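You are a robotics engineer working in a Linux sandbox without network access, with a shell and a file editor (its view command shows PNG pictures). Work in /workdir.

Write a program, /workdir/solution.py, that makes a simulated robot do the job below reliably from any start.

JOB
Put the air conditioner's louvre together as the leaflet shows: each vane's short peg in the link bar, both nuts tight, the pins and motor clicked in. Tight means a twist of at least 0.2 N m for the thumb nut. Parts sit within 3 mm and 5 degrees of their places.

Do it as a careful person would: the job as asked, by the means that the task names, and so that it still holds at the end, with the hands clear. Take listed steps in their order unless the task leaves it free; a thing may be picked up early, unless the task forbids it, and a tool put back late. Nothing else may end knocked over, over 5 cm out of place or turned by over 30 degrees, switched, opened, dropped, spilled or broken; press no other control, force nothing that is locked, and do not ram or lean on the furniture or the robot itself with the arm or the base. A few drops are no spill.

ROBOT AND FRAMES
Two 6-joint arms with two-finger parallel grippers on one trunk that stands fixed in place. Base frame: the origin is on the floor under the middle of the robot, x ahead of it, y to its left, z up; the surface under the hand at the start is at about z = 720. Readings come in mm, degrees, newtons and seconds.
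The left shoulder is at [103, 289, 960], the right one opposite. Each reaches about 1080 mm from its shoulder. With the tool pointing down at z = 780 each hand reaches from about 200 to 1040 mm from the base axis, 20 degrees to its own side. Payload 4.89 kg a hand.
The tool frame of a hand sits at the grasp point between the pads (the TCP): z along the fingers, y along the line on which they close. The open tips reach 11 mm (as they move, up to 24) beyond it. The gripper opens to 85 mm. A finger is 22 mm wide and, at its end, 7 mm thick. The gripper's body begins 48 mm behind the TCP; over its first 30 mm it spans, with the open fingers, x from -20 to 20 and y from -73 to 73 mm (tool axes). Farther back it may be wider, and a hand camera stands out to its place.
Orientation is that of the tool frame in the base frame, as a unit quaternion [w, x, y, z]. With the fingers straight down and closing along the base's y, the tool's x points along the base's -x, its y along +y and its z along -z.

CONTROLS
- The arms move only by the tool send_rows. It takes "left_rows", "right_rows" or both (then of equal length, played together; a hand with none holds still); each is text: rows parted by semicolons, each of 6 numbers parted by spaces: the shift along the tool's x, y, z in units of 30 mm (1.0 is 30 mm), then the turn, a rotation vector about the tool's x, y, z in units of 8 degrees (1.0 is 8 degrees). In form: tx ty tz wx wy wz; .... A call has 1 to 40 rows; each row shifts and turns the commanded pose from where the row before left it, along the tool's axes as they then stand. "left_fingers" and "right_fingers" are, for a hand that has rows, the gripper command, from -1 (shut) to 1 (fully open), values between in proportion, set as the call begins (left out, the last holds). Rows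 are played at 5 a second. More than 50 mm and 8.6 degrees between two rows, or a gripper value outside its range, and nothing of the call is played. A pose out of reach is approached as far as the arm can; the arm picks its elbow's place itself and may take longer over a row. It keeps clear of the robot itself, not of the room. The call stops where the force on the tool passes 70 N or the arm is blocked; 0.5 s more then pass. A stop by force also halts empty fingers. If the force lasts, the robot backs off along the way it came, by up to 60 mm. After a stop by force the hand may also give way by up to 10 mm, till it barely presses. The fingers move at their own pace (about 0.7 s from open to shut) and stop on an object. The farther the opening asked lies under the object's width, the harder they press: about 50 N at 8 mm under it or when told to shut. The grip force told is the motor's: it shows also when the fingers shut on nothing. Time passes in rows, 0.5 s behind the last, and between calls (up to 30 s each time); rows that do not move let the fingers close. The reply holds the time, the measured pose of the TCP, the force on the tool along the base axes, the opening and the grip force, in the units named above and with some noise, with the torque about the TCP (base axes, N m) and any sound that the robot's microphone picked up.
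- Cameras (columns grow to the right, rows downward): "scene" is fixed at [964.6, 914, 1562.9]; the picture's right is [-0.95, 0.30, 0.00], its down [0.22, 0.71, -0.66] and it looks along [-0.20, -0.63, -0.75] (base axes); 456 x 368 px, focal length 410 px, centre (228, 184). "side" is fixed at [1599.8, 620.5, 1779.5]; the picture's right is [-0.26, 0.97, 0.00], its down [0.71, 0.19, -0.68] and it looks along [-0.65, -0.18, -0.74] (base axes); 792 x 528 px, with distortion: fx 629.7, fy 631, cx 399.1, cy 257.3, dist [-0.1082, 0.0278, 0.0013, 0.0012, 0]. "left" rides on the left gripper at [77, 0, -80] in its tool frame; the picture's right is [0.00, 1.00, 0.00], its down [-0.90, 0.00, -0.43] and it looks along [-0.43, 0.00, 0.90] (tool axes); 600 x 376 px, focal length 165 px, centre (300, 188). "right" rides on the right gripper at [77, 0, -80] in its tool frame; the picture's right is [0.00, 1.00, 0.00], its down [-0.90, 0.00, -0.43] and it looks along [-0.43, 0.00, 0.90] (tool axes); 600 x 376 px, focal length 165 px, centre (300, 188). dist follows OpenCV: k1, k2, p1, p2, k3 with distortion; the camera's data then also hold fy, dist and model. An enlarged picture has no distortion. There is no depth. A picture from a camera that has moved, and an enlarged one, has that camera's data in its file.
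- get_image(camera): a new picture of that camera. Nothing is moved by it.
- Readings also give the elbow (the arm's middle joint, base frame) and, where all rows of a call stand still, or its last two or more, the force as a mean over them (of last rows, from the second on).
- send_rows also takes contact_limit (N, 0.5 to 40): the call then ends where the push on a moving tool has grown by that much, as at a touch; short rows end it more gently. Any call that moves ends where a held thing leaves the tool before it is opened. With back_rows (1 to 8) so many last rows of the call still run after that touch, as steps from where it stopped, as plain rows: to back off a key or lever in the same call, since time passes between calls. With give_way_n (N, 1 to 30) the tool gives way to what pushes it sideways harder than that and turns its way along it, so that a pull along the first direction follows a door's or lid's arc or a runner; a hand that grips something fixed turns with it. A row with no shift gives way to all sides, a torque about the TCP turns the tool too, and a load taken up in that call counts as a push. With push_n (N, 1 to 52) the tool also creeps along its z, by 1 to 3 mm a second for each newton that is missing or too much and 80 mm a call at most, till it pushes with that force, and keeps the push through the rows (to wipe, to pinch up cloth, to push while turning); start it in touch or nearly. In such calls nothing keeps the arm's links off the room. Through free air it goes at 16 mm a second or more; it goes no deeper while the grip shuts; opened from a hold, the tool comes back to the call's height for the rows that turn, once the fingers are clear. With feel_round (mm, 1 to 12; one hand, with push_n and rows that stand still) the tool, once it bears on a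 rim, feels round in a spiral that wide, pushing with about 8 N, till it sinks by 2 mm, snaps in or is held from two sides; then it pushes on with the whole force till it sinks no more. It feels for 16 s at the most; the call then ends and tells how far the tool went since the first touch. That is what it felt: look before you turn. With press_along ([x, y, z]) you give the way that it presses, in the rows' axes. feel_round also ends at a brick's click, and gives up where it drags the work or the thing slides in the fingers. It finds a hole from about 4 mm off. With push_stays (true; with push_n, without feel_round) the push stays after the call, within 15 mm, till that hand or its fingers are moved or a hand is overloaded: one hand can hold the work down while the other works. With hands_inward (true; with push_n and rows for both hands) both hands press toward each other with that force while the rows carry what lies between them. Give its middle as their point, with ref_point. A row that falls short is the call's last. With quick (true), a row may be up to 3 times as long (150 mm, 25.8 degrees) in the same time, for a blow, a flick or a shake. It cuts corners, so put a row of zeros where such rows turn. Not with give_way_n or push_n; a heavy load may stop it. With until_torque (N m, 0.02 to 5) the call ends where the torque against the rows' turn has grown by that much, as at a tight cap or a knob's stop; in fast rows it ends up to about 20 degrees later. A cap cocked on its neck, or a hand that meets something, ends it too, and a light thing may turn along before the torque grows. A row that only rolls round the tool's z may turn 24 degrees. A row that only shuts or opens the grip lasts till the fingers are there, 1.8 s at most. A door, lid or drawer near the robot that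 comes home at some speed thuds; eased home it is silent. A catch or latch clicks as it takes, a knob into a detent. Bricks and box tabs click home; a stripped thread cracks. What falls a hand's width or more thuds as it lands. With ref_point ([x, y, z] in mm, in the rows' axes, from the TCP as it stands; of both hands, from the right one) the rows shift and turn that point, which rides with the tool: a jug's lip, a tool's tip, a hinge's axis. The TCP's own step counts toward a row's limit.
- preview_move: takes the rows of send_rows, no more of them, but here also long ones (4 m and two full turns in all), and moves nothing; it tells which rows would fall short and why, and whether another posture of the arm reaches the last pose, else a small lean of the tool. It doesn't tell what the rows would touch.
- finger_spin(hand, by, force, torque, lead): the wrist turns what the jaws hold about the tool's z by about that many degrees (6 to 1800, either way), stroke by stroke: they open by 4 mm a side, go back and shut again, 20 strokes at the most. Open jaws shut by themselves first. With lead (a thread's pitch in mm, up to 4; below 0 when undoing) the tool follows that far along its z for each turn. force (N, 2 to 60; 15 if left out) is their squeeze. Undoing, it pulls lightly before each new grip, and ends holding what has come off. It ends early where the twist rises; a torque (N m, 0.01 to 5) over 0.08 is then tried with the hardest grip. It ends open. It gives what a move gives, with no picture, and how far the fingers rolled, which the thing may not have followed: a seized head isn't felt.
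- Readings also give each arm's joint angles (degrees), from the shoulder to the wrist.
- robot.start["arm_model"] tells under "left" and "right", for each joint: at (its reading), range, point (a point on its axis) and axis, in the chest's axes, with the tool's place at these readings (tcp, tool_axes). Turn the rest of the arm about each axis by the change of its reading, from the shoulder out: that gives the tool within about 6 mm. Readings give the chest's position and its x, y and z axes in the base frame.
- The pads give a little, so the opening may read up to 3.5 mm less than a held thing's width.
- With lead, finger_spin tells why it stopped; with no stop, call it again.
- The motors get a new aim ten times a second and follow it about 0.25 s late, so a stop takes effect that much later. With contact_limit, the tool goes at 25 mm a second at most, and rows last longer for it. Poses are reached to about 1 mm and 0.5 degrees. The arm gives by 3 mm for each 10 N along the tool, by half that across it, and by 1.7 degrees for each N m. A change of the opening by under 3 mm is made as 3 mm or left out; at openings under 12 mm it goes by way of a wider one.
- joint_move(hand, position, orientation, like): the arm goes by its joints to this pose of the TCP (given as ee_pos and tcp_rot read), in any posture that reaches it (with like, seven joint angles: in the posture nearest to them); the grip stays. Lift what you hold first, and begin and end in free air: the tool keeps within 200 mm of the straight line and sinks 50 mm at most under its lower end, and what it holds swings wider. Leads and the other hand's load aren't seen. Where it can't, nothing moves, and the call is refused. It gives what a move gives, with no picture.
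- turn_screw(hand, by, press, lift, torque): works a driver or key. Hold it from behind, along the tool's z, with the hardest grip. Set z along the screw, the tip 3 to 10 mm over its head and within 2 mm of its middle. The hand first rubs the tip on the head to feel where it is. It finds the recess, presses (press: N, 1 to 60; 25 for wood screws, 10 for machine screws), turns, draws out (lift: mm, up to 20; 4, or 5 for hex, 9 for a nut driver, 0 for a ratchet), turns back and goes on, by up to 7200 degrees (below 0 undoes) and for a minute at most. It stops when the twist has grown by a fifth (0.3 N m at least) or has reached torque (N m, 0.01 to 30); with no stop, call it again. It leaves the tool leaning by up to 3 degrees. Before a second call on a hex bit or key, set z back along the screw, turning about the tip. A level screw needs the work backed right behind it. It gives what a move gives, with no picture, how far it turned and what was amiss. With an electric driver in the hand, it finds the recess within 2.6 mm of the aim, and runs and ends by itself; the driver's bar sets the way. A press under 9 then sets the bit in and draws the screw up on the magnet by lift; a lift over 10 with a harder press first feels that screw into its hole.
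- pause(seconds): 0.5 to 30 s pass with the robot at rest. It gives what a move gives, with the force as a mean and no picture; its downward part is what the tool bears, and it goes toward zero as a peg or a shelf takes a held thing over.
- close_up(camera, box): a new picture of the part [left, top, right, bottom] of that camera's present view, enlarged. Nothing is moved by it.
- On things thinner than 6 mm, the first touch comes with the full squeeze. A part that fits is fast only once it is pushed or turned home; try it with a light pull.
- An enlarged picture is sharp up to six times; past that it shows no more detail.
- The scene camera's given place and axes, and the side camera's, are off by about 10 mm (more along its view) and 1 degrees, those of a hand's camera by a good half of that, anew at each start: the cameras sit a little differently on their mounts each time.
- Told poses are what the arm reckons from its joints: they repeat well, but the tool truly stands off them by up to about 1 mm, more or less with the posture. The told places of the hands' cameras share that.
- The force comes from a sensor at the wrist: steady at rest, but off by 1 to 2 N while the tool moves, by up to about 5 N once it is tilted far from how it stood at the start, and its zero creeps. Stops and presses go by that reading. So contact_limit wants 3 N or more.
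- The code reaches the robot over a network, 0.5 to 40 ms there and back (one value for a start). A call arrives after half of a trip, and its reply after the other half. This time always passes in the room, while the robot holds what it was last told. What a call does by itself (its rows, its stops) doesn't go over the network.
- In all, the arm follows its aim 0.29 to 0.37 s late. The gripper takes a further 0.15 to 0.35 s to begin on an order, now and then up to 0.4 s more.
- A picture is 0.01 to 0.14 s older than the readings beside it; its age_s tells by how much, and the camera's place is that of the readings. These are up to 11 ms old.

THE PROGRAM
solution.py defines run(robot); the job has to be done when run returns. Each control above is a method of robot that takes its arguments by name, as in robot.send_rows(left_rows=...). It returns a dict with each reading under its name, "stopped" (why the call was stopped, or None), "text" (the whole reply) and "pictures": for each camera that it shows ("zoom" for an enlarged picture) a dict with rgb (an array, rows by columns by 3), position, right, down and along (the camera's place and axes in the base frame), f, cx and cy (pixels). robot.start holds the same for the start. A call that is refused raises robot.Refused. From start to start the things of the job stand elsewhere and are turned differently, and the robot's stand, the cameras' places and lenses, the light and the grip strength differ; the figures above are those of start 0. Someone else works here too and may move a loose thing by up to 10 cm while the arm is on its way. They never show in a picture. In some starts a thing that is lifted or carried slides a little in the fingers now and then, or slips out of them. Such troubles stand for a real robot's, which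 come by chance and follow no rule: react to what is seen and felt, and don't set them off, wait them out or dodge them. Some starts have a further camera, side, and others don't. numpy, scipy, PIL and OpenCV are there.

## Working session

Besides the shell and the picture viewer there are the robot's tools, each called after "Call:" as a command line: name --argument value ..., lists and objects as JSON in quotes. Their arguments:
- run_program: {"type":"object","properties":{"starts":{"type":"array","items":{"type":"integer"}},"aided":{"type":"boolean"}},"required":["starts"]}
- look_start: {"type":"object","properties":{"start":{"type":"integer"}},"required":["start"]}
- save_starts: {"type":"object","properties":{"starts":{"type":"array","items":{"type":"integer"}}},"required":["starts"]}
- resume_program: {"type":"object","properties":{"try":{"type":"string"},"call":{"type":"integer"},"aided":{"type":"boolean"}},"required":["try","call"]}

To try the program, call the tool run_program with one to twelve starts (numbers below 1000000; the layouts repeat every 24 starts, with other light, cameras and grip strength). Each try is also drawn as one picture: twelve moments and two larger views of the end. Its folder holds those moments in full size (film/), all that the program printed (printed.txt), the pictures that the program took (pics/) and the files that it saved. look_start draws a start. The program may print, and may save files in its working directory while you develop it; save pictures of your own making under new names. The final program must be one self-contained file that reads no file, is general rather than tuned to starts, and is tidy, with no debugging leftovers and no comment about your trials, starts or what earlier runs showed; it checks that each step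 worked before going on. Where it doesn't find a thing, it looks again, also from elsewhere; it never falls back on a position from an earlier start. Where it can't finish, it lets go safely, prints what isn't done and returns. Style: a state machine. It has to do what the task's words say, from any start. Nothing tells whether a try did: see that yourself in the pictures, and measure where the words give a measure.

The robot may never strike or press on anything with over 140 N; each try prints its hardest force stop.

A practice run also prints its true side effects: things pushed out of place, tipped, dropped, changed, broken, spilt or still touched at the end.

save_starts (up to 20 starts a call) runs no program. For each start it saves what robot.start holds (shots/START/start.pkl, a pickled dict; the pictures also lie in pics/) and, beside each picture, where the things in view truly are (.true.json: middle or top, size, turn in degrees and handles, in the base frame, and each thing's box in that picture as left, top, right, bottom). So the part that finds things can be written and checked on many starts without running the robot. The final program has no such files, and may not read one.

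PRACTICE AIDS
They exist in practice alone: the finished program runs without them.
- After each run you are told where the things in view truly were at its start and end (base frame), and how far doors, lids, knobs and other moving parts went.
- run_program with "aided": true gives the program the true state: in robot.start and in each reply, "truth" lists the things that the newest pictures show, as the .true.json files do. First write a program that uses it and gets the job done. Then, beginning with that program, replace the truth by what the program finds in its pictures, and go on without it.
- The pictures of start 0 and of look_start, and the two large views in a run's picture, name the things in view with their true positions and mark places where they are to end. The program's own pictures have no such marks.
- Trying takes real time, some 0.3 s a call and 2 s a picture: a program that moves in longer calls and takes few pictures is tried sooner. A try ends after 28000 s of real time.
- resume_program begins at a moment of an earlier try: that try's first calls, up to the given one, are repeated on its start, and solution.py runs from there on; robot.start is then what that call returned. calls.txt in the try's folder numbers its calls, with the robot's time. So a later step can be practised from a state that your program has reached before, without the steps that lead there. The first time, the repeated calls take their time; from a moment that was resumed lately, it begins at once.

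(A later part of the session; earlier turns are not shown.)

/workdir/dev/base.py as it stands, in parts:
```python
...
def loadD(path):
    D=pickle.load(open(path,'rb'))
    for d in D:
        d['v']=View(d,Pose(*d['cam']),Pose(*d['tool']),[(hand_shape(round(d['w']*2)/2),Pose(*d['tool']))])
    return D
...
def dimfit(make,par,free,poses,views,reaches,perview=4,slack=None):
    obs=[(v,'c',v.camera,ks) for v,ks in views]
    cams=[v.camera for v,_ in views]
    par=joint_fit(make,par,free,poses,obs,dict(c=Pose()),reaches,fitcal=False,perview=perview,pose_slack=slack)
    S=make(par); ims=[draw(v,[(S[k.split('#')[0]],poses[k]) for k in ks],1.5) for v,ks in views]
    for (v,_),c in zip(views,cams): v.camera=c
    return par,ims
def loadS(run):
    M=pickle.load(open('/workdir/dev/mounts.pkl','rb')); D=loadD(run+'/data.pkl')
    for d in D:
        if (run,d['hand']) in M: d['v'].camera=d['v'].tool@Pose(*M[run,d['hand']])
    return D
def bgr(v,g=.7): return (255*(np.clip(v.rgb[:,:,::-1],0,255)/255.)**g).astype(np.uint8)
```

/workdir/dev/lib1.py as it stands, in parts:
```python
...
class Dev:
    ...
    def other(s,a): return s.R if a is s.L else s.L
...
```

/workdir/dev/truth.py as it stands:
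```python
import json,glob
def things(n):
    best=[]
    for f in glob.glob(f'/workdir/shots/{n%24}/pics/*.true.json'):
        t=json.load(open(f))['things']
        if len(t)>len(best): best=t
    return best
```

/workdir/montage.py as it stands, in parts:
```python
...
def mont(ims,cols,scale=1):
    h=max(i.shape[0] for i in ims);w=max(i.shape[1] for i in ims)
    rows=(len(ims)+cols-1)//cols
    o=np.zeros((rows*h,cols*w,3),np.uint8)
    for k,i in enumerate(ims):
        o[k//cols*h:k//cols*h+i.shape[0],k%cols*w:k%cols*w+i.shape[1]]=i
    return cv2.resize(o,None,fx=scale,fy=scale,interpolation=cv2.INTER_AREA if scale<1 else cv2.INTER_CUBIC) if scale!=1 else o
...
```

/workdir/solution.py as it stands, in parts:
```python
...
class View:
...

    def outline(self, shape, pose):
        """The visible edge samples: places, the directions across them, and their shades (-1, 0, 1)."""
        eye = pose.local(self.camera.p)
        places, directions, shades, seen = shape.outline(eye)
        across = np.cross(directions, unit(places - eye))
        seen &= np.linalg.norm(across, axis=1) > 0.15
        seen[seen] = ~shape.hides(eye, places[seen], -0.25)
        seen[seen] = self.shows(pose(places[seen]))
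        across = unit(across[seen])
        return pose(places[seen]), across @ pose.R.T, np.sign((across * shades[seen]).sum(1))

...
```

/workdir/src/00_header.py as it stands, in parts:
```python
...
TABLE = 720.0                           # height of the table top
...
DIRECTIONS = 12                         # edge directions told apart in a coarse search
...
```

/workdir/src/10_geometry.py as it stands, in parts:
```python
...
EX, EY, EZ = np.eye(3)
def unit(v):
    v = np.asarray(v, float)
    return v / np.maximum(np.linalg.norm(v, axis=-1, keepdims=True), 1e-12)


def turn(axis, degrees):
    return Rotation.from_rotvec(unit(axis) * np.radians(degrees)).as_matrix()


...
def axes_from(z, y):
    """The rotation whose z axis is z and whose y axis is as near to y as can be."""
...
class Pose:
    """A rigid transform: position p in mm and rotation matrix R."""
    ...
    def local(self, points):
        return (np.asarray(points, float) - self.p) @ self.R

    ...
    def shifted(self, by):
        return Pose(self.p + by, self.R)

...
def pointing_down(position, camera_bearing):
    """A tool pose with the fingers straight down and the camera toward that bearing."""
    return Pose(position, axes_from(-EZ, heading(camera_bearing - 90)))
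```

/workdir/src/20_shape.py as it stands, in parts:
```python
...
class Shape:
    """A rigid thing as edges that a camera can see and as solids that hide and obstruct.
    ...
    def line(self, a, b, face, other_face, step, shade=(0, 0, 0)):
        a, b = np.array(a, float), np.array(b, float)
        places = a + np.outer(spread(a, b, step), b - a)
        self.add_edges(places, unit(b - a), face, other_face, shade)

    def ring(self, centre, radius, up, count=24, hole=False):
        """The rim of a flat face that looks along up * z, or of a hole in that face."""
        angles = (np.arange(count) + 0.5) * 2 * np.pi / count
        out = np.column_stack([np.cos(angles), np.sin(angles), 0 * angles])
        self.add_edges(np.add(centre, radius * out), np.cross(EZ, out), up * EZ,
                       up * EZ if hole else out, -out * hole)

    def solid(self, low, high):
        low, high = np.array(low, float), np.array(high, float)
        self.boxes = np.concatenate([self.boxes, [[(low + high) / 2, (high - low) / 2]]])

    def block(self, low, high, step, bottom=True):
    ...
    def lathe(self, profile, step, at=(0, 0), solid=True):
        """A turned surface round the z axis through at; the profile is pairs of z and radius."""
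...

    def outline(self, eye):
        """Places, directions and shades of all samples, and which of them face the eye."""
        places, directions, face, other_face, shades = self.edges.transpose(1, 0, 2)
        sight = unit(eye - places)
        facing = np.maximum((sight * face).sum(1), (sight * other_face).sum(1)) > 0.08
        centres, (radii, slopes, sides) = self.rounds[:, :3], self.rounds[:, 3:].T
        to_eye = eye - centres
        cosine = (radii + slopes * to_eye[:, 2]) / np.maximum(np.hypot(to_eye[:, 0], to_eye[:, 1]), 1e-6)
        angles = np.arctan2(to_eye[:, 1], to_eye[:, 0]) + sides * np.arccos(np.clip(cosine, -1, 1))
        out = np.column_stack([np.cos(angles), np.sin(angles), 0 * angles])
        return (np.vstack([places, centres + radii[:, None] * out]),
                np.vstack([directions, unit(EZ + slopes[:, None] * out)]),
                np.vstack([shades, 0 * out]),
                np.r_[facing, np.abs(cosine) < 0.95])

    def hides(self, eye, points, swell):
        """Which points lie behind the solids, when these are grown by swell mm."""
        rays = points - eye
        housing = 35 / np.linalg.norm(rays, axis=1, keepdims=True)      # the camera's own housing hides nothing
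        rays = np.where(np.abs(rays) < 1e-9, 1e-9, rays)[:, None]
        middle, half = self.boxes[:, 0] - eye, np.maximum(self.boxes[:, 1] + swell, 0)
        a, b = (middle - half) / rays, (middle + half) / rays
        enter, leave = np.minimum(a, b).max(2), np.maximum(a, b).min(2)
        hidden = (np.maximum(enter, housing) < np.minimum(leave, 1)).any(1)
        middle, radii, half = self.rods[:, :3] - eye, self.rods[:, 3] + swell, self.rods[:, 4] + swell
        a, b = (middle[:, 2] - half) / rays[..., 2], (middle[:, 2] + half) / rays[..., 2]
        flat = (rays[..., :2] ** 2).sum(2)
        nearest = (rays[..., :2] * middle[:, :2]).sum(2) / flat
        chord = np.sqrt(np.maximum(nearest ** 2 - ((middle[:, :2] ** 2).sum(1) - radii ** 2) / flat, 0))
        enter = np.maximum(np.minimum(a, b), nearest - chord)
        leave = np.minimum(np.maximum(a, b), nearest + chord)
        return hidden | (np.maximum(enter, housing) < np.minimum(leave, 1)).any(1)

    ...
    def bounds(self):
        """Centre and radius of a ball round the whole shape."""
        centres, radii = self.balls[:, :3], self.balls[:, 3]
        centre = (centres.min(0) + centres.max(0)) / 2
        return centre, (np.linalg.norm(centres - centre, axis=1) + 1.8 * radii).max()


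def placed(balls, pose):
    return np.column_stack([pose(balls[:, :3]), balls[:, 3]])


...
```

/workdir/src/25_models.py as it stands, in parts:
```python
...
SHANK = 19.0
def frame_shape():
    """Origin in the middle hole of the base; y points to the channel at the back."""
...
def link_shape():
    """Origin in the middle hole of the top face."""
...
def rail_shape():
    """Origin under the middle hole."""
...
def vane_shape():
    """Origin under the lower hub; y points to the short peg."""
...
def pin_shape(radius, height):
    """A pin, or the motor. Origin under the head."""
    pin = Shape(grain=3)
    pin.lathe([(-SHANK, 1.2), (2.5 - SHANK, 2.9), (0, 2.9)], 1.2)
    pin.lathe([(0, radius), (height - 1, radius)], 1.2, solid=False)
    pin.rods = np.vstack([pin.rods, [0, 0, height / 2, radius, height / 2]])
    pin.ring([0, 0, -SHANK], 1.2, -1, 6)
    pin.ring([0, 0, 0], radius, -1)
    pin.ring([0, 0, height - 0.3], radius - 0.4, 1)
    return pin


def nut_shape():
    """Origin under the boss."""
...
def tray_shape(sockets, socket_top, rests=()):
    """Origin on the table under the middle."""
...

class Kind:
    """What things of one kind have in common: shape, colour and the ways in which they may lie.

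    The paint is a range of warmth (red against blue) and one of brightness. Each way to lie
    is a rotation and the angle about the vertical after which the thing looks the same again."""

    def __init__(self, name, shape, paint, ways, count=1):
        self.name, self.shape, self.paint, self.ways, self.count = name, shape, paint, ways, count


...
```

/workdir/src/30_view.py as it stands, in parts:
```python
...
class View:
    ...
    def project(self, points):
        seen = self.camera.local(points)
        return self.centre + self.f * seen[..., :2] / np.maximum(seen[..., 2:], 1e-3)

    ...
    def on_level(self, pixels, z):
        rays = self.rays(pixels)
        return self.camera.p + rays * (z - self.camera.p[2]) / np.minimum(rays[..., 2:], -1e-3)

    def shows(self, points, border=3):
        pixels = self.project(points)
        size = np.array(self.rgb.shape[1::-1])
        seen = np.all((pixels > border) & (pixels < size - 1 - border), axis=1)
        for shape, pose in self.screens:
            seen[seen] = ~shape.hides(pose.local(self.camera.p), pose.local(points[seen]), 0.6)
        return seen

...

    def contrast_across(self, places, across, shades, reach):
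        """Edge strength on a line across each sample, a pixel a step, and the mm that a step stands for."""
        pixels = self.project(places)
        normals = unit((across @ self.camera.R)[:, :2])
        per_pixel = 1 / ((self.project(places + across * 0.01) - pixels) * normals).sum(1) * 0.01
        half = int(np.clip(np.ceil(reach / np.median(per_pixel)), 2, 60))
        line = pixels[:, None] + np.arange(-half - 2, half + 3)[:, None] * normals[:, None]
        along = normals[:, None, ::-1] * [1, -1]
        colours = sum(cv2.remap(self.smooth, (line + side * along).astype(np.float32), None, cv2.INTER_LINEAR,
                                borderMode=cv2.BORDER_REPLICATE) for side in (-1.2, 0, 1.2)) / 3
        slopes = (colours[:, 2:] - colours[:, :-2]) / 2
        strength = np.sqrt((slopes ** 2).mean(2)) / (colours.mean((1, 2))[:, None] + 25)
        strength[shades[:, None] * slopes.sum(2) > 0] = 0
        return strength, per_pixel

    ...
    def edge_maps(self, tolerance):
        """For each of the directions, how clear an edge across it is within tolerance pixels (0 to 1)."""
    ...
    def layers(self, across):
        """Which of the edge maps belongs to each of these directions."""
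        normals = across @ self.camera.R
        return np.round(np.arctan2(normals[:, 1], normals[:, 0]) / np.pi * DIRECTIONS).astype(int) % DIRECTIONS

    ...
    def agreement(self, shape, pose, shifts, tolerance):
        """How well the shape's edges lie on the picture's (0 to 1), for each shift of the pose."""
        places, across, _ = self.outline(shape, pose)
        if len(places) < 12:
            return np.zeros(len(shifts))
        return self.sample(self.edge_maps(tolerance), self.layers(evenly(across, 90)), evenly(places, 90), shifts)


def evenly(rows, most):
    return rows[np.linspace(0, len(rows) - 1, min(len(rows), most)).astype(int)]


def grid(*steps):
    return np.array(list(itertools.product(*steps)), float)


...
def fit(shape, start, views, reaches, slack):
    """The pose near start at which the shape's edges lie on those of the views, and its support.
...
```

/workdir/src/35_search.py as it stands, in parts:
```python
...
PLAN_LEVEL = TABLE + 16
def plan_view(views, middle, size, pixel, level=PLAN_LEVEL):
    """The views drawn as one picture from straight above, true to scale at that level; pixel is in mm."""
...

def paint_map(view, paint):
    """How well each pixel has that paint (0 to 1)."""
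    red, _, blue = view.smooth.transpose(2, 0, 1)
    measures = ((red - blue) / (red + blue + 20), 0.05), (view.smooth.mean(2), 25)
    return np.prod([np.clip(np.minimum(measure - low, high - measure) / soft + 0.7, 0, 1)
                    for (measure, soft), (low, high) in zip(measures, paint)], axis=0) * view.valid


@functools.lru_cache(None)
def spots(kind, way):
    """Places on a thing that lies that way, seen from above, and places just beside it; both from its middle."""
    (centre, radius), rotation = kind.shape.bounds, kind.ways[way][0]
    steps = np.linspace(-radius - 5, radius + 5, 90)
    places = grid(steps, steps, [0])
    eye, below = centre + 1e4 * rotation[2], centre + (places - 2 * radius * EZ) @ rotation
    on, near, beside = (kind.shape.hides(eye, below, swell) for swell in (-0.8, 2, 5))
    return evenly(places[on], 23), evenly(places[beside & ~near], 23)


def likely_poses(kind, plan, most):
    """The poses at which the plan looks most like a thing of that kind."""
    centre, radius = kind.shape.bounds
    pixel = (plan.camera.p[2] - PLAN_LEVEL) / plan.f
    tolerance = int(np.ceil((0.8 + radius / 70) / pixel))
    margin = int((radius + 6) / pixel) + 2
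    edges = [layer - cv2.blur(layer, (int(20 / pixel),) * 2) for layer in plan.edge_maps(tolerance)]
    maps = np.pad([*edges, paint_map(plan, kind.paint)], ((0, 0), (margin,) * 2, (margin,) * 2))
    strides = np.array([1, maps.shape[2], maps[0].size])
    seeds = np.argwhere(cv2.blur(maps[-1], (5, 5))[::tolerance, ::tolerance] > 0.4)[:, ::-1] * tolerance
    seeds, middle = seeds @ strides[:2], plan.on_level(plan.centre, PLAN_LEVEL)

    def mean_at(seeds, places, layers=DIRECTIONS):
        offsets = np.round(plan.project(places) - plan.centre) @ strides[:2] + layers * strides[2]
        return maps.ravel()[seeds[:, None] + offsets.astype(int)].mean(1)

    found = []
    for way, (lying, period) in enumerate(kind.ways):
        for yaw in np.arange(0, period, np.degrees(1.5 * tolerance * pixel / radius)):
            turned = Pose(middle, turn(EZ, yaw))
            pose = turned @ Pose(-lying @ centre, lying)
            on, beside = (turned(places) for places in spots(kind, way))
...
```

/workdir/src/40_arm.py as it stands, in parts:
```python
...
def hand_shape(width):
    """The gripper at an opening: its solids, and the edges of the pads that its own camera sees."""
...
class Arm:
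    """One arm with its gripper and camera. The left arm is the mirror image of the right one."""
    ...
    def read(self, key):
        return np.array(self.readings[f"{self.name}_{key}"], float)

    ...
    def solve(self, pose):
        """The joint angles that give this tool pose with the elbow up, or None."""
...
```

View /workdir/v/a.png

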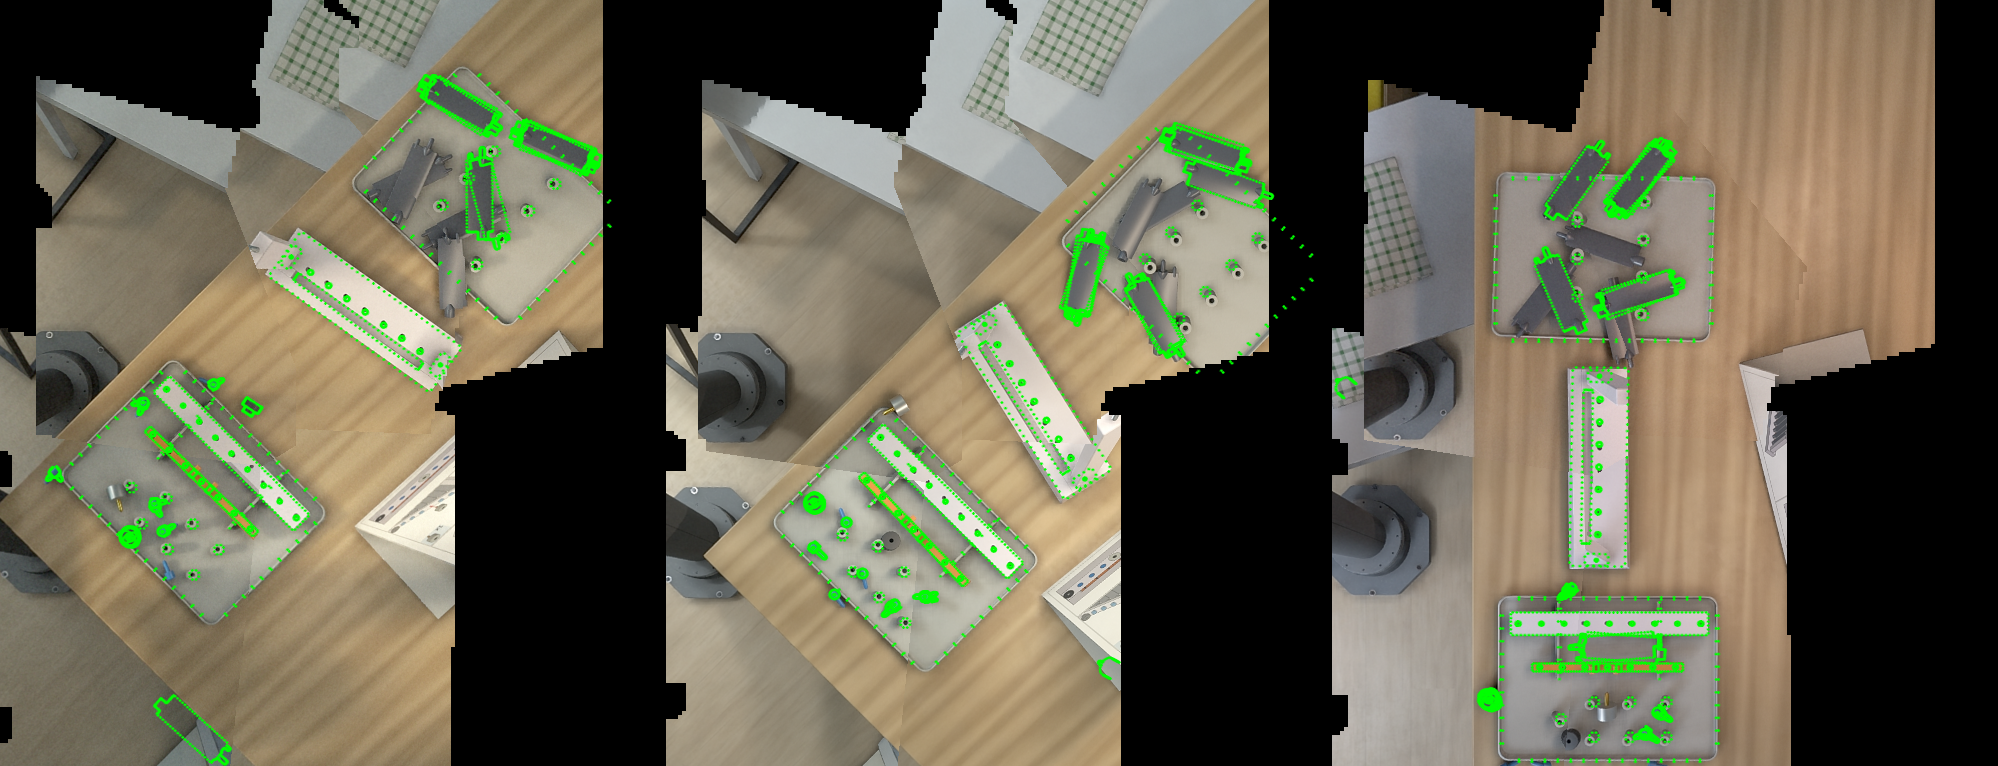

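```bash
cd /workdir && python3 - <<'E'
p='/workdir/src/25_models.py'; s=open(p).read()
s=s[:s.index('class Kind:')]
s=s.replace("pin.ring([0, 0, height - 0.3], radius - 0.4, 1)","pin.ring([0, 0, height - 0.2], radius - 0.4, 1)")
s=s.replace('''    pin.lathe([(0, radius), (height - 1, radius)], 1.2, solid=False)
    pin.rods = np.vstack([pin.rods, [0, 0, height / 2, radius, height / 2]])
''','''    pin.lathe([(0, radius), (height, radius)], 1.2)
''')
s+='''def rod_shape(low, high, radius):
    rod = Shape()
    rod.lathe([(low, radius), (high, radius)], 5)
    return rod


class Way:
    """A way for a thing to lie: its rotation, and the turn about the vertical after which it looks alike.

    The paint, a range of warmth (red against blue) and one of brightness, covers the patch or else all of it."""

    def __init__(self, rotation, period, paint, patch=None):
        self.rotation, self.period, self.paint, self.patch = rotation, period, paint, patch


class Kind:
    """What things of one kind have in common. They may lie raised by so many mm, and tipped by so many degrees."""

    def __init__(self, name, shape, ways, count=1, raised=0, tipped=0):
        self.name, self.shape, self.ways, self.count = name, shape, ways, count
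        self.raised, self.tipped = raised, tipped


class Thing:
    """A thing on the table, and how well the pictures bore its pose out."""

    def __init__(self, kind, pose, support=1.0):
        self.kind, self.pose, self.support = kind, pose, support

    middle = property(lambda self: self.pose(self.kind.shape.bounds[0]))
    body = property(lambda self: (self.kind.shape, self.pose))


def tilted(tilts, paint, patch=None):
    return [Way(turn(EY, tilt), 360 if tilt % 180 else 1, paint, patch) for tilt in tilts]


BLUE, ORANGE, GOLD = ((-1, -0.17), (0, 255)), ((0.42, 1), (0, 255)), ((0.36, 1), (0, 255))
WHITE, GREY = ((-0.15, 0.15), (125, 255)), ((-0.15, 0.16), (0, 255))
SLATE, BLACK = ((-0.16, 0.13), (0, 105)), ((-0.16, 0.13), (0, 66))

FRAME = Kind("frame", frame_shape(), [Way(np.eye(3), 360, WHITE)])
LINK = Kind("link bar", link_shape(), [Way(np.eye(3), 180, ORANGE), Way(turn(EX, 90), 360, ORANGE)], 1, 20, 4)
VANE = Kind("vane", vane_shape(), tilted((90, -90), SLATE), 7, 20, 14)
RAIL = Kind("top rail", rail_shape(), [Way(np.eye(3), 180, WHITE)], 1, 20, 4)
NUT = Kind("thumb nut", nut_shape(), tilted((0, 45, 90, 135, 180), BLACK), 2, 8, 15)
PIN = Kind("pin", pin_shape(7.0, 12.0), tilted((0, 60, 90, 120, 180), BLUE), 6, 12, 15)
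MOTOR = Kind("motor", pin_shape(14.0, 19.0), tilted((0,), BLACK, rod_shape(17, 19, 6))
             + tilted((60, 90, 120, 180), GOLD, rod_shape(-SHANK, 0, 3)), 1, 8, 15)
PARTS_TRAY = Kind("parts tray", tray_shape([*itertools.product((-23, 31.5, 86), (-33, -86)), (-72.4, -58)],
                                           24.5, (-75, 75)), [Way(np.eye(3), 360, GREY)])
VANE_TRAY = Kind("vane tray", tray_shape([(60, y) for y in (-84, -28, 28, 84)] + [(-39, y) for y in (-56, 0, 56)],
                                         20.0), [Way(np.eye(3), 360, GREY)])
'''
open(p,'w').write(s)

p='/workdir/src/35_search.py'; s=open(p).read()
s=s[:s.index('def paint_map')]
s+='''def paint_map(view, paint):
    """How well each pixel has that paint (0 to 1)."""
    red, _, blue = view.smooth.transpose(2, 0, 1)
    measures = ((red - blue) / (red + blue + 20), 0.05), (view.smooth.mean(2), 25)
    return np.prod([np.clip(np.minimum(measure - low, high - measure) / soft + 0.7, 0, 1)
                    for (measure, soft), (low, high) in zip(measures, paint)], axis=0) * view.valid


@functools.lru_cache(None)
def template(kind, way):
    """A thing that lies that way, as seen from above and from the middle of its paint.

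    Gives its pose, its edge samples, the directions across them, places on the paint and places just beside it."""
    patch = way.patch or kind.shape
    centre, radius = patch.bounds
    pose = Pose(-way.rotation @ centre, way.rotation)
    eye, steps = pose.local(1e4 * EZ), np.linspace(-radius - 5, radius + 5, 90)
    places = grid(steps, steps, [0])
    on, near, beside = (patch.hides(eye, pose.local(places - 2 * radius * EZ), swell) for swell in (-0.8, 2, 5))
    samples, across, _ = kind.shape.visible_outline(eye)
    return (pose, evenly(pose(samples), 90), evenly(across @ pose.R.T, 90),
            evenly(places[on], 23), evenly(places[beside & ~near], 23))


def likely_poses(kind, plan, most):
    """The poses at which the plan looks most like a thing of that kind."""
    centre, radius = kind.shape.bounds
    pixel = (plan.camera.p[2] - PLAN_LEVEL) / plan.f
    tolerance = int(np.ceil((0.8 + radius / 70) / pixel))
    margin = int((radius + 25) / pixel)
    edges = [layer - cv2.blur(layer, (int(20 / pixel),) * 2) for layer in plan.edge_maps(tolerance)]
    paints = list({way.paint for way in kind.ways})
    maps = np.pad(edges + [paint_map(plan, paint) for paint in paints], ((0, 0), (margin,) * 2, (margin,) * 2))
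    strides = np.array([1, maps.shape[2], maps[0].size])

    def mean_at(seeds, places, layers):
        offsets = np.round(places[:, :2] * [1, -1] / pixel) @ strides[:2] + layers * strides[2]
        return maps.ravel()[seeds[:, None] + offsets.astype(int)].mean(1)

    found = []
    for way in kind.ways:
        paint = DIRECTIONS + paints.index(way.paint)
        seeds = np.argwhere(cv2.blur(maps[paint], (3, 3))[::tolerance, ::tolerance] > 0.4) @ strides[1::-1] * tolerance
        for yaw in np.arange(0, way.period, np.degrees(1.5 * tolerance * pixel / radius)):
            turned = Pose(R=turn(EZ, yaw))
            pose, *places = template(kind, way)
            samples, across, on, beside = map(turned, places)
            hopeful = seeds[mean_at(seeds, on[::3], paint) > 0.45]
            scores = (mean_at(hopeful, samples, plan.layers(across)) * mean_at(hopeful, on, paint)
                      * (1 - 0.6 * mean_at(hopeful, beside, paint)))
            found += [(scores[i], hopeful[i], turned, pose) for i in np.argsort(-scores)[:4 * most] if scores[i] > 0.03]
    poses = []
    for score, seed, turned, pose in sorted(found, key=lambda entry: -entry[0])[:100 * most]:
        pose = turned.shifted(plan.on_level(np.array(divmod(seed, strides[1])[::-1]) - margin, PLAN_LEVEL)) @ pose
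        near = [other for other in poses if np.linalg.norm((pose(centre) - other(centre))[:2]) < 8 + 0.2 * radius]
        if len(near) < 4 and all(np.trace(pose.R.T @ other.R) < 2.7 for other in near):
            poses.append(pose)
            DBG.append(score)
            if len(poses) == most:
                break
    return poses
DBG=[]


def settle(kind, rough, views):
    """The thing that the views show at about that pose in the plan; its height and tilt are still unknown."""
    shape, middle = kind.shape, rough(kind.shape.bounds[0])
    views = [view for view in views if view.shows(rough(evenly(shape.balls[:, :3], 20))).any()]
    if not views:
        return Thing(kind, rough, 0.0)
    sight = min((middle - view.camera.p for view in views), key=np.linalg.norm)
    balls = placed(shape.balls, rough)
    rises = TABLE - (balls[:, 2] - balls[:, 3]).min() + np.arange(0, kind.raised + 1, 2.0)
    shifts = (np.outer(rises, sight / sight[2])[:, None] + grid((-1, 0, 1), (-1, 0, 1), [0])).reshape(-1, 3)
    axes = axes_from(EZ, np.cross(EZ, rough.z if abs(rough.z[2]) < 0.9 else rough.x))
    options = []
    for roll, pitch in itertools.product(*({-kind.tipped * a, 0, kind.tipped * a} for a in (kind is VANE, 0.6))):
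        tip = turn(axes[:, 0], roll) @ turn(axes[:, 1], pitch)
        pose = Pose(middle + tip @ (rough.p - middle), tip @ rough.R)
        scores = sum(view.agreement(shape, pose, shifts, 2) for view in views)
        options.append((scores.max(), pose.shifted(shifts[scores.argmax()])))
    start = max(options, key=lambda option: option[0])[1]
    slack = (8, 8, 8, 15, 15, 15) if kind.raised else (10, 10, 0.3, 0.05, 0.05, 5)
    reaches = np.array([1.5, 1.2, 1, 0.8, 0.6, 0.5, 0.4]) * (1 + shape.bounds[1] / 70)
    return Thing(kind, *fit(shape, start, views, reaches, slack))


def overlap(thing, other):
    """The share of the thing that lies in the other one, or over it."""
    shape, pose = other.body
    below = thing.pose(evenly(thing.kind.shape.balls[:, :3], 40)) - 40 * EZ
    return shape.hides(pose.local(below.mean(0) + 1e4 * EZ), pose.local(below), 2.0).mean()


def find(kind, plan, views, most):
    """The things of that kind which the pictures show, the surest first."""
    things = []
    for thing in sorted((settle(kind, pose, views) for pose in likely_poses(kind, plan, most)),
                        key=lambda thing: -thing.support):
        if thing.support > 0.3 and all(overlap(thing, other) < 0.6 for other in things):
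            things.append(thing)
    return things
'''
open(p,'w').write(s)

p='/workdir/src/30_view.py'; s=open(p).read()
a=s.index('    def outline(self'); b=s.index('    def contrast_across')
s=s[:a]+'''    def outline(self, shape, pose):
        """The shape's visible outline as far as this picture shows it, in the base frame."""
        places, across, shades = shape.visible_outline(pose.local(self.camera.p))
        seen = self.shows(pose(places))
        return pose(places[seen]), across[seen] @ pose.R.T, shades[seen]

'''+s[b:]
open(p,'w').write(s)
p='/workdir/src/20_shape.py'; s=open(p).read()
s=s.replace('''    def hides(self''','''    def visible_outline(self, eye):
        """The samples that the eye sees: places, the directions across them, and their shades (-1, 0, 1)."""
        places, directions, shades, seen = self.outline(eye)
        across = np.cross(directions, unit(places - eye))
        seen &= np.linalg.norm(across, axis=1) > 0.15
        seen[seen] = ~self.hides(eye, places[seen], -0.25)
        across = unit(across[seen])
        return places[seen], across, np.sign((across * shades[seen]).sum(1))

    def hides(self''')
open(p,'w').write(s)
E
cat > dev/s1.py <<'E'
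exec(open('/workdir/dev/base.py').read()); exec(open('/workdir/dev/truth.py').read())
def overlay(plan,things):
    im=bgr(plan)
    for t in things:
        col=(0,255,0) if t.support>.7 else (0,255,255) if t.support>.5 else (0,0,255)
        P=t.pose(t.kind.shape.visible_outline(t.pose.local(plan.camera.p))[0])
        for u in plan.project(P): cv2.circle(im,tuple(int(x) for x in np.round(u*8)),4,col,-1,cv2.LINE_AA,3)
    return im
if __name__=='__main__':
  ims=[]
  for n in eval(sys.argv[1]):
    D=loadS(f'/workdir/runs/010_start{n}'); V=[d['v'] for d in D if d['tag']=='s']
    t=time.time(); plan=plan_view(V,[720,130],[1000,1150],1.5); print(n,'plan',time.time()-t)
    items=[]
    for k,m in ((FRAME,3),(PARTS_TRAY,4),(VANE_TRAY,4),(LINK,3),(RAIL,3),(VANE,30),(PIN,28),(NUT,12),(MOTOR,8)):
        t=time.time(); DBG.clear(); P=find(k,plan,V,m); print(' ',k.name,'%.1fs'%(time.time()-t),np.round([p.support for p in P],2))
        items+=P[:k.count+(k.count>1)]
    ims.append(overlay(plan,items))
  cv2.imwrite('/workdir/v/a.png',mont(ims,3,1))
E
python3 dev/s1.py "(24,27,29)"
```

```text
24 plan 0.4706146717071533
  frame 0.9s [0.96]
  parts tray 3.2s [0.53 0.37]
  vane tray 3.3s [0.5  0.45 0.33]
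  link bar 0.6s [0.82]
  top rail 0.9s [0.98 0.38 0.35]
  vane 4.2s [0.87 0.87 0.82 0.74 0.73 0.7  0.69 0.62 0.54 0.52 0.51 0.48 0.44 0.43 0.38 0.38 0.38 0.36 0.32]
  pin 1.1s [0.89 0.87 0.86 0.85 0.82 0.64 0.57]
  thumb nut 3.8s [0.89 0.87 0.53]
  motor 0.8s [0.87 0.51 0.46 0.42 0.39]
27 plan 0.33702802658081055
  frame 1.4s []
  parts tray 4.2s [0.64]
  vane tray 4.4s [0.5  0.43]
  link bar 0.5s [0.9]
  top rail 1.9s [0.96 0.47]
  vane 3.1s [0.91 0.89 0.79 0.7  0.64 0.57 0.55 0.44 0.43 0.42 0.41 0.4  0.39 0.37 0.33 0.33]
  pin 0.9s [0.99 0.94 0.92 0.92 0.86 0.86]
  thumb nut 2.1s [0.93 0.88]
  motor 0.7s [0.76 0.64 0.6  0.59 0.46 0.43 0.39]
29 plan 0.3449990749359131
  frame 0.8s []
  parts tray 3.0s [0.75 0.43]
  vane tray 3.2s [0.6  0.37 0.3 ]
  link bar 0.3s [0.88]
  top rail 0.6s [1.]
  vane 4.3s [0.95 0.95 0.86 0.83 0.8  0.54 0.52 0.44 0.43 0.4  0.38 0.38 0.33 0.31]
  pin 1.0s [0.95 0.88 0.84]
  thumb nut 3.4s [0.96]
  motor 0.5s [0.87 0.74 0.6  0.6  0.49 0.43]
```

View /workdir/v/a.png

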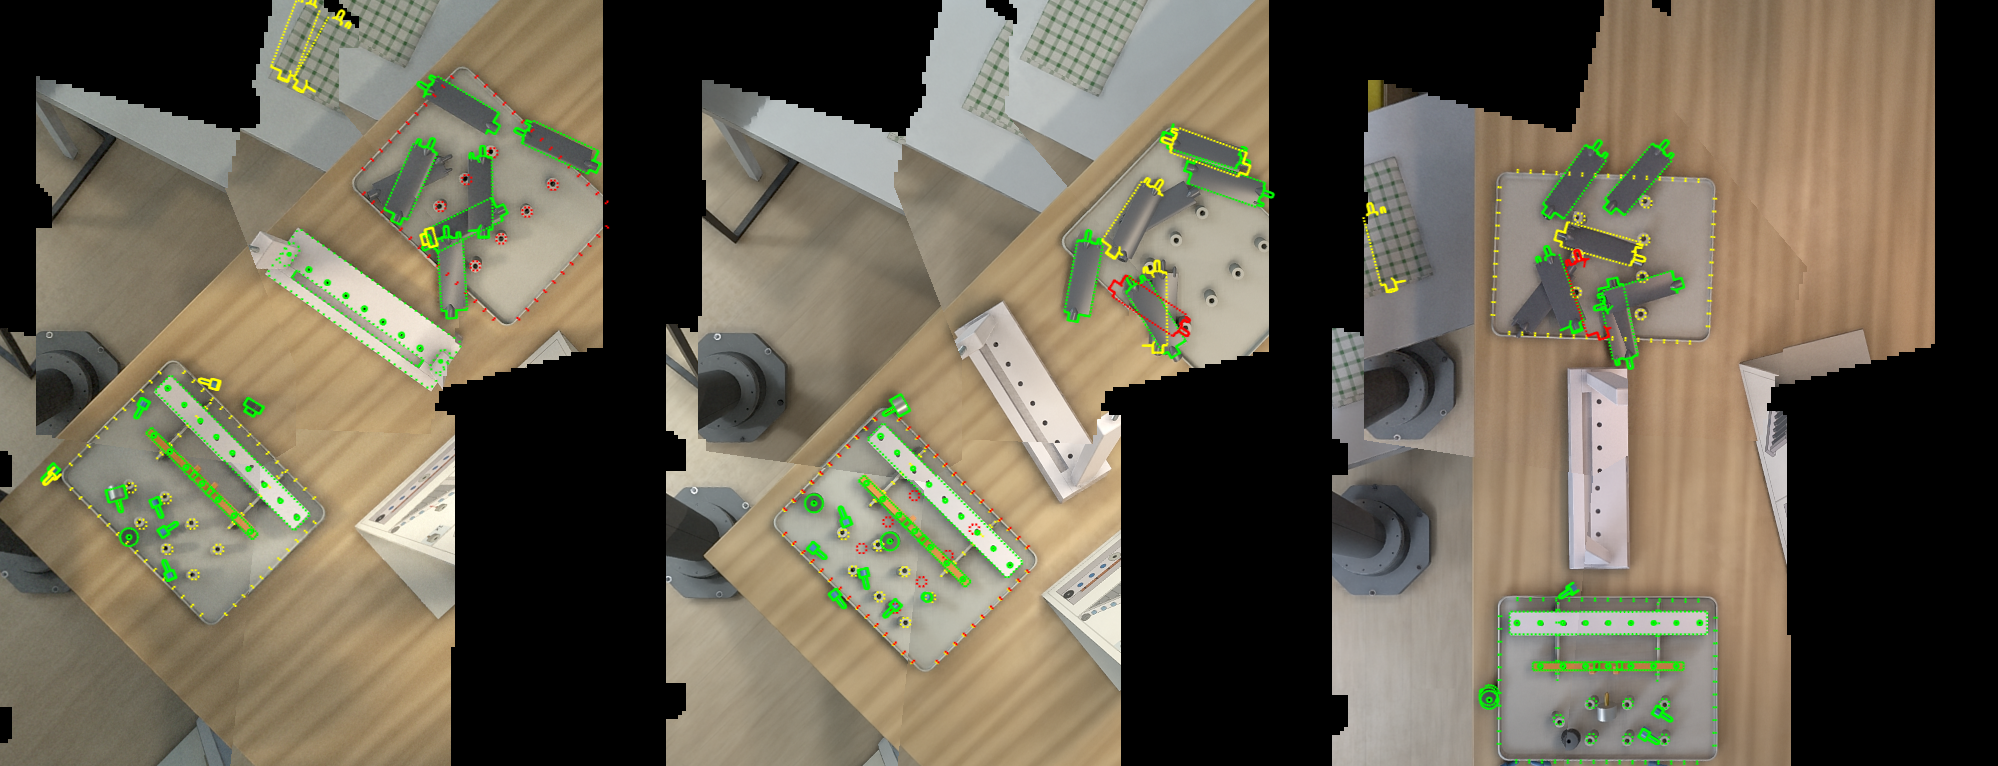

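```bash
cd /workdir && python3 - <<'E'
p='/workdir/src/35_search.py'; s=open(p).read()
s=s.replace('''    samples, across, _ = kind.shape.visible_outline(eye)
    return (pose, evenly''','''    samples, across, _ = kind.shape.visible_outline(eye)
    pose = pose.shifted(-np.median(pose(samples)[:, 2]) * EZ)
    return (pose, evenly''')
s=s.replace('''    sight = min((middle - view.camera.p for view in views), key=np.linalg.norm)
''','''    sight = min(([*middle[:2], PLAN_LEVEL] - view.camera.p for view in views), key=np.linalg.norm)
''')
open(p,'w').write(s)
E
cat > /tmp/a.py <<'E'
exec(open('/workdir/dev/base.py').read()); exec(open('/workdir/dev/truth.py').read())
def tray(p,socks,rests):
    t=Shape(); half=np.array([p['hx'],p['hy'],0])
    for side, (across, along) in itertools.product((-1, 1), ((EX, EY), (EY, EX))):
        middle, run = half * across * side, half * along
        for inset in (0, p['w']):
            top = middle + p['h'] * EZ - inset * side * across
            t.line(top - run + 22 * along, top + run - 22 * along, EZ, EZ, 10.03)
    for x,y in socks:
        t.lathe([(4, p['R']), (p['H'], p['R'])], 3.03, (x, y)); t.ring([x, y, p['H']], p['R'], 1, 12); t.ring([x, y, p['H'] - 0.5], p['b'], 1, 12, hole=True)
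    for x in rests: t.block([x - p['rw'], p['y0'], 4], [x + p['rw'], p['y1'], p['rh']], 5.03, bottom=False)
    t.solid([-1,-1,0],[1,1,1])
    return dict(t=t)
D=loadD('/workdir/runs/009_start0/data.pkl'); V=[d['v'] for d in D]; out=[]
plan=plan_view([V[13]],[500,-30],[600,600],1.5); T=find(PARTS_TRAY,plan,[V[12],V[13]],4); print([t.support for t in T])
par=dict(hx=163.5,hy=123.5,w=3.5,h=10,R=7.4,H=24.5,b=3.6,x0=-23,dx=54.5,ya=-33,yb=-86,mx=-72.4,my=-58,rx=75,rw=2,y0=1,y1=116,rh=16)
mk=lambda p:tray(p,[(p['x0']+i*p['dx'],y) for i in range(3) for y in(p['ya'],p['yb'])]+[(p['mx'],p['my'])],(-p['rx'],p['rx']))
par,ims=dimfit(mk,par,[k for k in par if k not in('y1','rh')],dict(t=T[0].pose),[(V[i],['t']) for i in(12,13,0,1,2,3,4)],[3,2,1.5,1,1,.7,.7,.5,.5],slack=[10,10,.1,.001,.001,.1]); out+=ims[:2]
plan=plan_view([V[15]],[930,400],[600,600],1.5); T=find(VANE_TRAY,plan,V[14:17],4); print([t.support for t in T])
par=dict(hx=163.5,hy=123.5,w=3.5,h=10,R=7.4,H=20,b=3.6,xa=60,xb=-39,d=56,oa=0,ob=0)
mk=lambda p:tray(p,[(p['xa'],p['oa']+p['d']*i) for i in(-1.5,-.5,.5,1.5)]+[(p['xb'],p['ob']+p['d']*i) for i in(-1,0,1)],())
par,ims=dimfit(mk,par,list(par),dict(t=T[0].pose),[(V[i],['t']) for i in(14,15,16,17,20)],[4,3,2,1.5,1,1,.7,.7,.5,.5],slack=[10,10,.1,.001,.001,.1]); out+=ims[:2]
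cv2.imwrite('/workdir/v/a.png',mont(out,2,1))
E
python3 /tmp/a.py
```

```text
[0.7462872128386019]
support 0.8008658698068809 mad 0.12777214096696574
{'hx': '164.79+-0.23', 'hy': '124.29+-0.16', 'w': '3.00+-0.11', 'h': '8.83+-0.32', 'R': '7.42+-0.02', 'H': '24.20+-0.24', 'b': '3.60+-1.00', 'x0': '-23.83+-0.17', 'dx': '54.93+-0.10', 'ya': '-33.44+-0.13', 'yb': '-86.30+-0.14', 'mx': '-73.80+-0.25', 'my': '-58.43+-0.21', 'rx': '74.25+-0.15', 'rw': '1.74+-0.12', 'y0': '1.86+-0.37'}
c [-0.  0.  0.] [-0.  0.  0.]
t [507.24 -35.56 720.39] [-45.01   0.13   0.14]
c [ 0.22  0.23 -0.31] [-0.    0.01  0.01]
c [ 0.21 -0.02  0.27] [-0.01  0.01 -0.  ]
c [-0.05  0.12  0.01] [-0. -0. -0.]
c [-0.23  0.1  -0.02] [-0. -0. -0.]
c [-0.1   0.04 -0.06] [-0. -0.  0.]
c [-0.15 -0.08  0.16] [ 0. -0. -0.]
c [-0.03  0.32  0.14] [-0. -0.  0.]
[0.41749496667037495]
support 0.49435107090501007 mad 0.180398525423329
{'hx': '163.11+-0.24', 'hy': '123.07+-0.16', 'w': '0.00+-0.10', 'h': '11.30+-0.36', 'R': '6.63+-0.08', 'H': '20.71+-0.41', 'b': '3.60+-1.00', 'xa': '56.05+-0.30', 'xb': '-43.82+-0.27', 'd': '54.54+-0.14', 'oa': '-1.93+-0.20', 'ob': '-0.75+-0.21'}
c [0. 0. 0.] [-0.  0. -0.]
t [939.48 416.97 720.24] [-43.32   0.08   0.11]
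c [-0.02  0.08  0.05] [-0. -0. -0.]
c [-0.02  0.25  0.14] [-0.01 -0.    0.  ]
c [ 0.25  0.16 -0.04] [-0.    0.01 -0.  ]
c [ 0.03 -0.36 -0.1 ] [ 0.01  0.   -0.  ]
c [ 0.04  0.1  -0.  ] [-0.  0.  0.]
```

View /workdir/v/a.png

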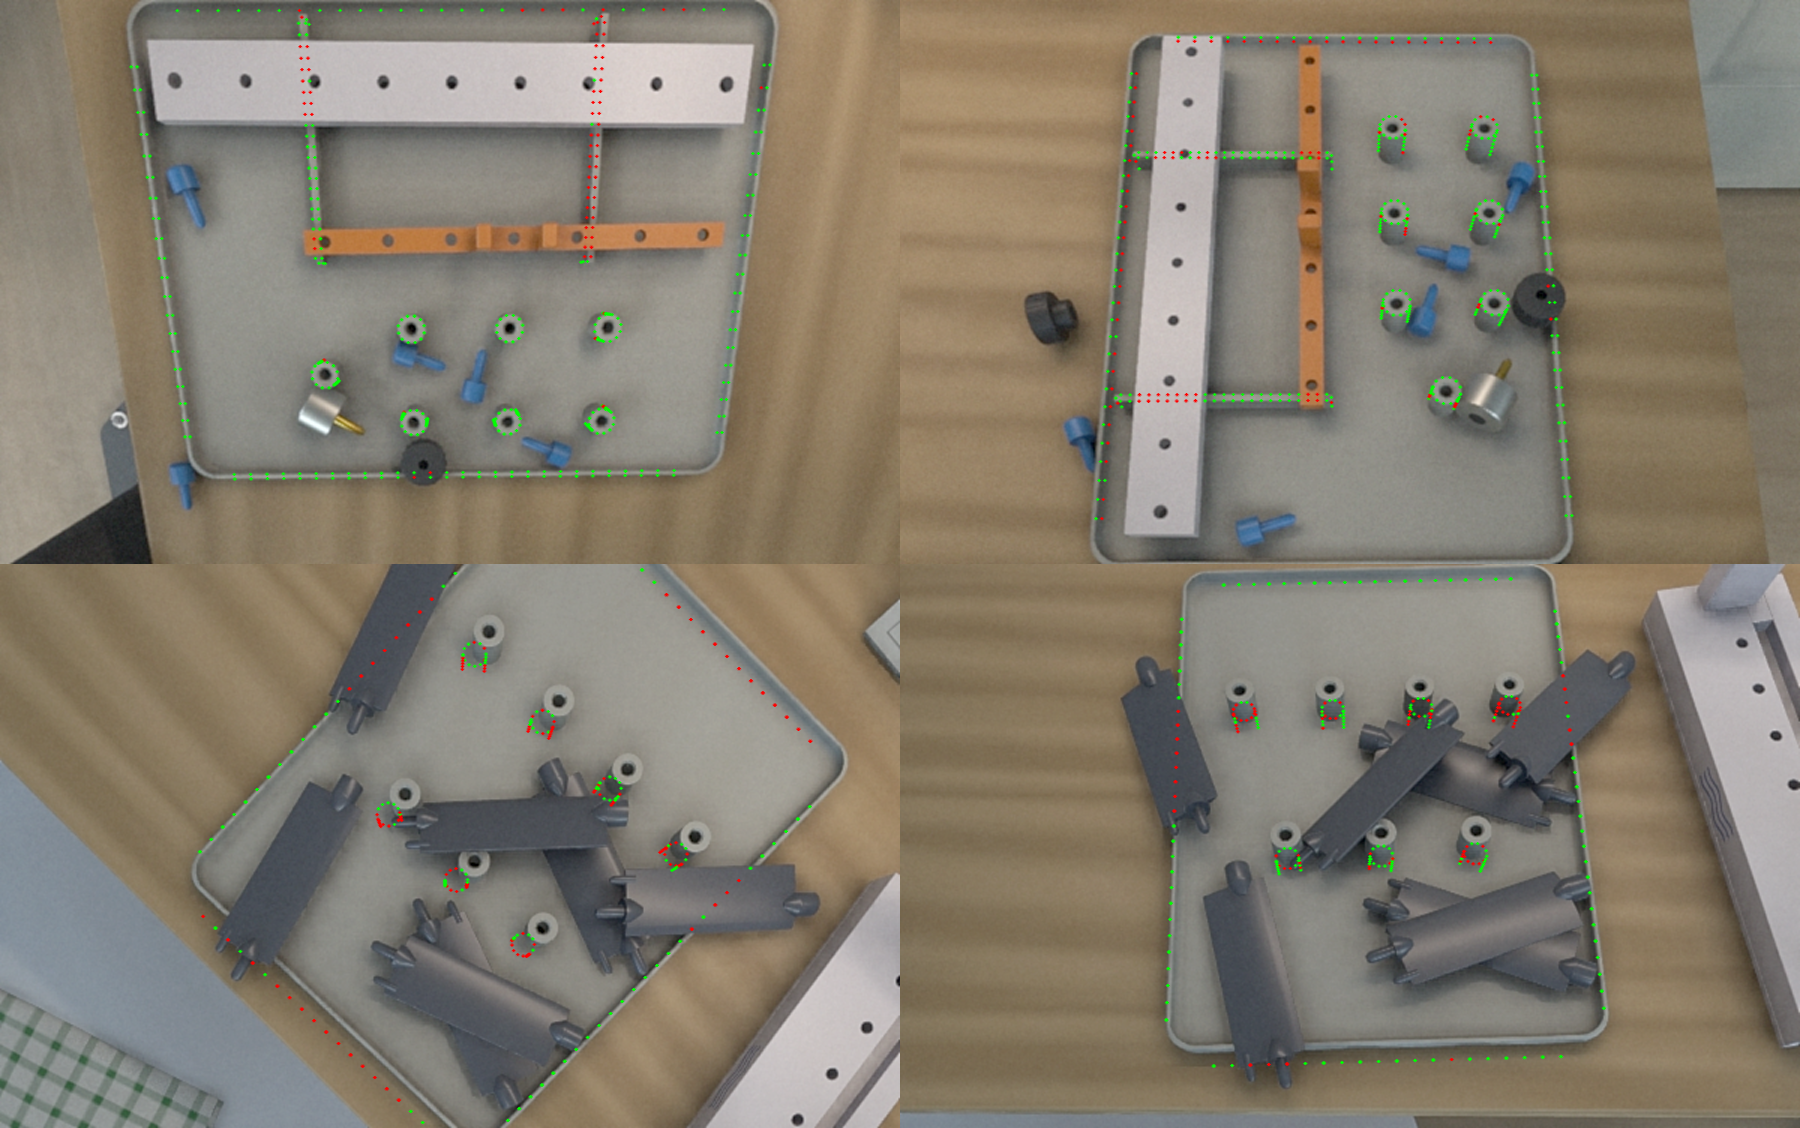

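```bash
cd /workdir && sed -i "s/t.ring(\[x, y, p\['H'\] - 0.5\]/t.ring([x, y, p['H']]/; s/par=dict(hx=163.5,hy=123.5,w=3.5,h=10,R=7.4,H=20,b=3.6,xa=60,xb=-39,d=56,oa=0,ob=0)/par=dict(hx=165,hy=124.5,w=3,h=9,R=7.4,H=21,b=3.6,xa=58,xb=-42,d=55,oa=0,ob=0); T[0].pose=T[0].pose.nudged([9,0,0,0,0,0])/" /tmp/a.py && python3 /tmp/a.py | grep -v '^c '; python3 - <<'E'
exec(open('/workdir/dev/base.py').read())
D=loadD('/workdir/runs/009_start0/data.pkl'); V=[d['v'] for d in D]
plan=plan_view([V[12]],[500,-30],[600,600],1.); T=find(MOTOR,plan,[V[10],V[11],V[13]],6); print([t.support for t in T])
def mk(p):
    s=pin_shape(14,19); s.ring([0,0,19],p['d'],1,16,True); return dict(m=s)
dimfit(mk,dict(d=5.5),['d'],dict(m=T[0].pose),[(V[i],['m']) for i in(10,11,13)],[2,1.5,1,1,.7,.7,.5,.5])
E
```

```text
[0.7462872128386019]
support 0.8322577292724608 mad 0.15988687993882306
{'hx': '164.84+-0.23', 'hy': '124.31+-0.16', 'w': '3.02+-0.11', 'h': '8.70+-0.32', 'R': '7.44+-0.03', 'H': '23.57+-0.23', 'b': '3.37+-0.03', 'x0': '-23.92+-0.15', 'dx': '55.01+-0.09', 'ya': '-33.48+-0.12', 'yb': '-86.35+-0.13', 'mx': '-73.94+-0.21', 'my': '-58.36+-0.19', 'rx': '74.46+-0.14', 'rw': '1.87+-0.12', 'y0': '1.95+-0.36'}
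t [507.33 -35.62 720.31] [-45.01   0.2    0.13]
[0.41749496667037495]
support 0.5881433286516077 mad 0.2577056189339075
{'hx': '164.62+-0.18', 'hy': '124.64+-0.14', 'w': '2.70+-0.10', 'h': '11.03+-0.34', 'R': '8.74+-0.07', 'H': '21.26+-0.36', 'b': '-2.57+-0.08', 'xa': '56.24+-0.17', 'xb': '-43.34+-0.16', 'd': '54.64+-0.10', 'oa': '0.71+-0.14', 'ob': '0.68+-0.16'}
t [944.9  410.37 720.24] [-43.31   0.07  -0.01]
[0.6084279489124018, 0.5103206320472589, 0.4913492348893077]
support 0.6211365951827135 mad 0.19675259785366012
{'d': '5.47+-0.60'}
c [ 0. -0.  0.] [ 0. -0.  0.]
m [398.52 -45.53 736.36] [ -78.25   83.35 -179.98]
c [ 0.05 -0.13  0.08] [ 0.  0. -0.]
c [ 0.13 -0.14 -0.04] [0. 0. 0.]
c [-0.15  0.12  0.03] [-0. -0.  0.]
```

```bash
cd /workdir && python3 dev/r1.py 2>&1 | cut -c1-150; python3 - <<'E'
exec(open('/workdir/dev/base.py').read())
a=Arm(None,'right',{}); print(a.solve(pointing_down([420,-420,1000],180)), a.solve(pointing_down([560.6, 11.9, 1032.0],180)))
print(len(hand_shape(40).balls))
E
```

```text
0 L [604. 860.] R [ 950. 1006.] 882/13:None 998/42:20
1 L [849. 609.] R [981. 963.] 1036/43:40
2 L [794. 596.] R [824. 908.] 976/42:10
3 L [669. 895.] R [903. 883.] 1005/38:20 974/42:10
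4 L [856. 585.] R [1028.  859.] 962/5:5
5 L [624. 790.] R [790. 630.] 
6 L [644. 812.] R [940. 828.] 959/6:5 1011/38:20
7 L [684. 842.] R [1014.  913.] 958/37:5 1022/43:30
8 L [688. 962.] R [ 888. 1044.] 979/12:10 1050/7:25
9 L [775. 646.] R [ 889. 1027.] 
10 L [634. 886.] R [943. 988.] 983/44:15
11 L [762. 637.] R [843. 995.] 885/4:None
12 L [612. 862.] R [953. 998.] 1030/44:35 1014/74:None
13 L [576. 826.] R [891. 908.] 948/39:5
14 L [676. 671.] R [ 797. 1037.] 979/39:10 1034/44:35
15 L [590. 845.] R [920. 964.] 1001/29:15
16 L [759. 697.] R [1034.  770.] 982/47:15 1012/46:30
17 L [826. 592.] R [895. 909.] 1020/32:20 965/44:10 980/48:15
18 L [703. 914.] R [935. 901.] 1053/9:None 997/22:15
19 L [766. 534.] R [893. 919.] 962/10:None 1037/39:35 1005/43:20
20 L [597. 823.] R [ 775. 1016.] 952/63:10 954/37:5 961/32:5
21 L [644. 796.] R [983. 862.] 972/38:10 1022/38:25 1034/40:30
22 L [803. 637.] R [839. 951.] 1025/42:30 977/39:10
23 L [537. 796.] R [874. 909.] 963/38:5 958/29:5
[-21.85 -19.12 126.88 107.76  90.   -21.85] [ 29.09  22.6   78.93 101.53  90.    29.09]
113
```

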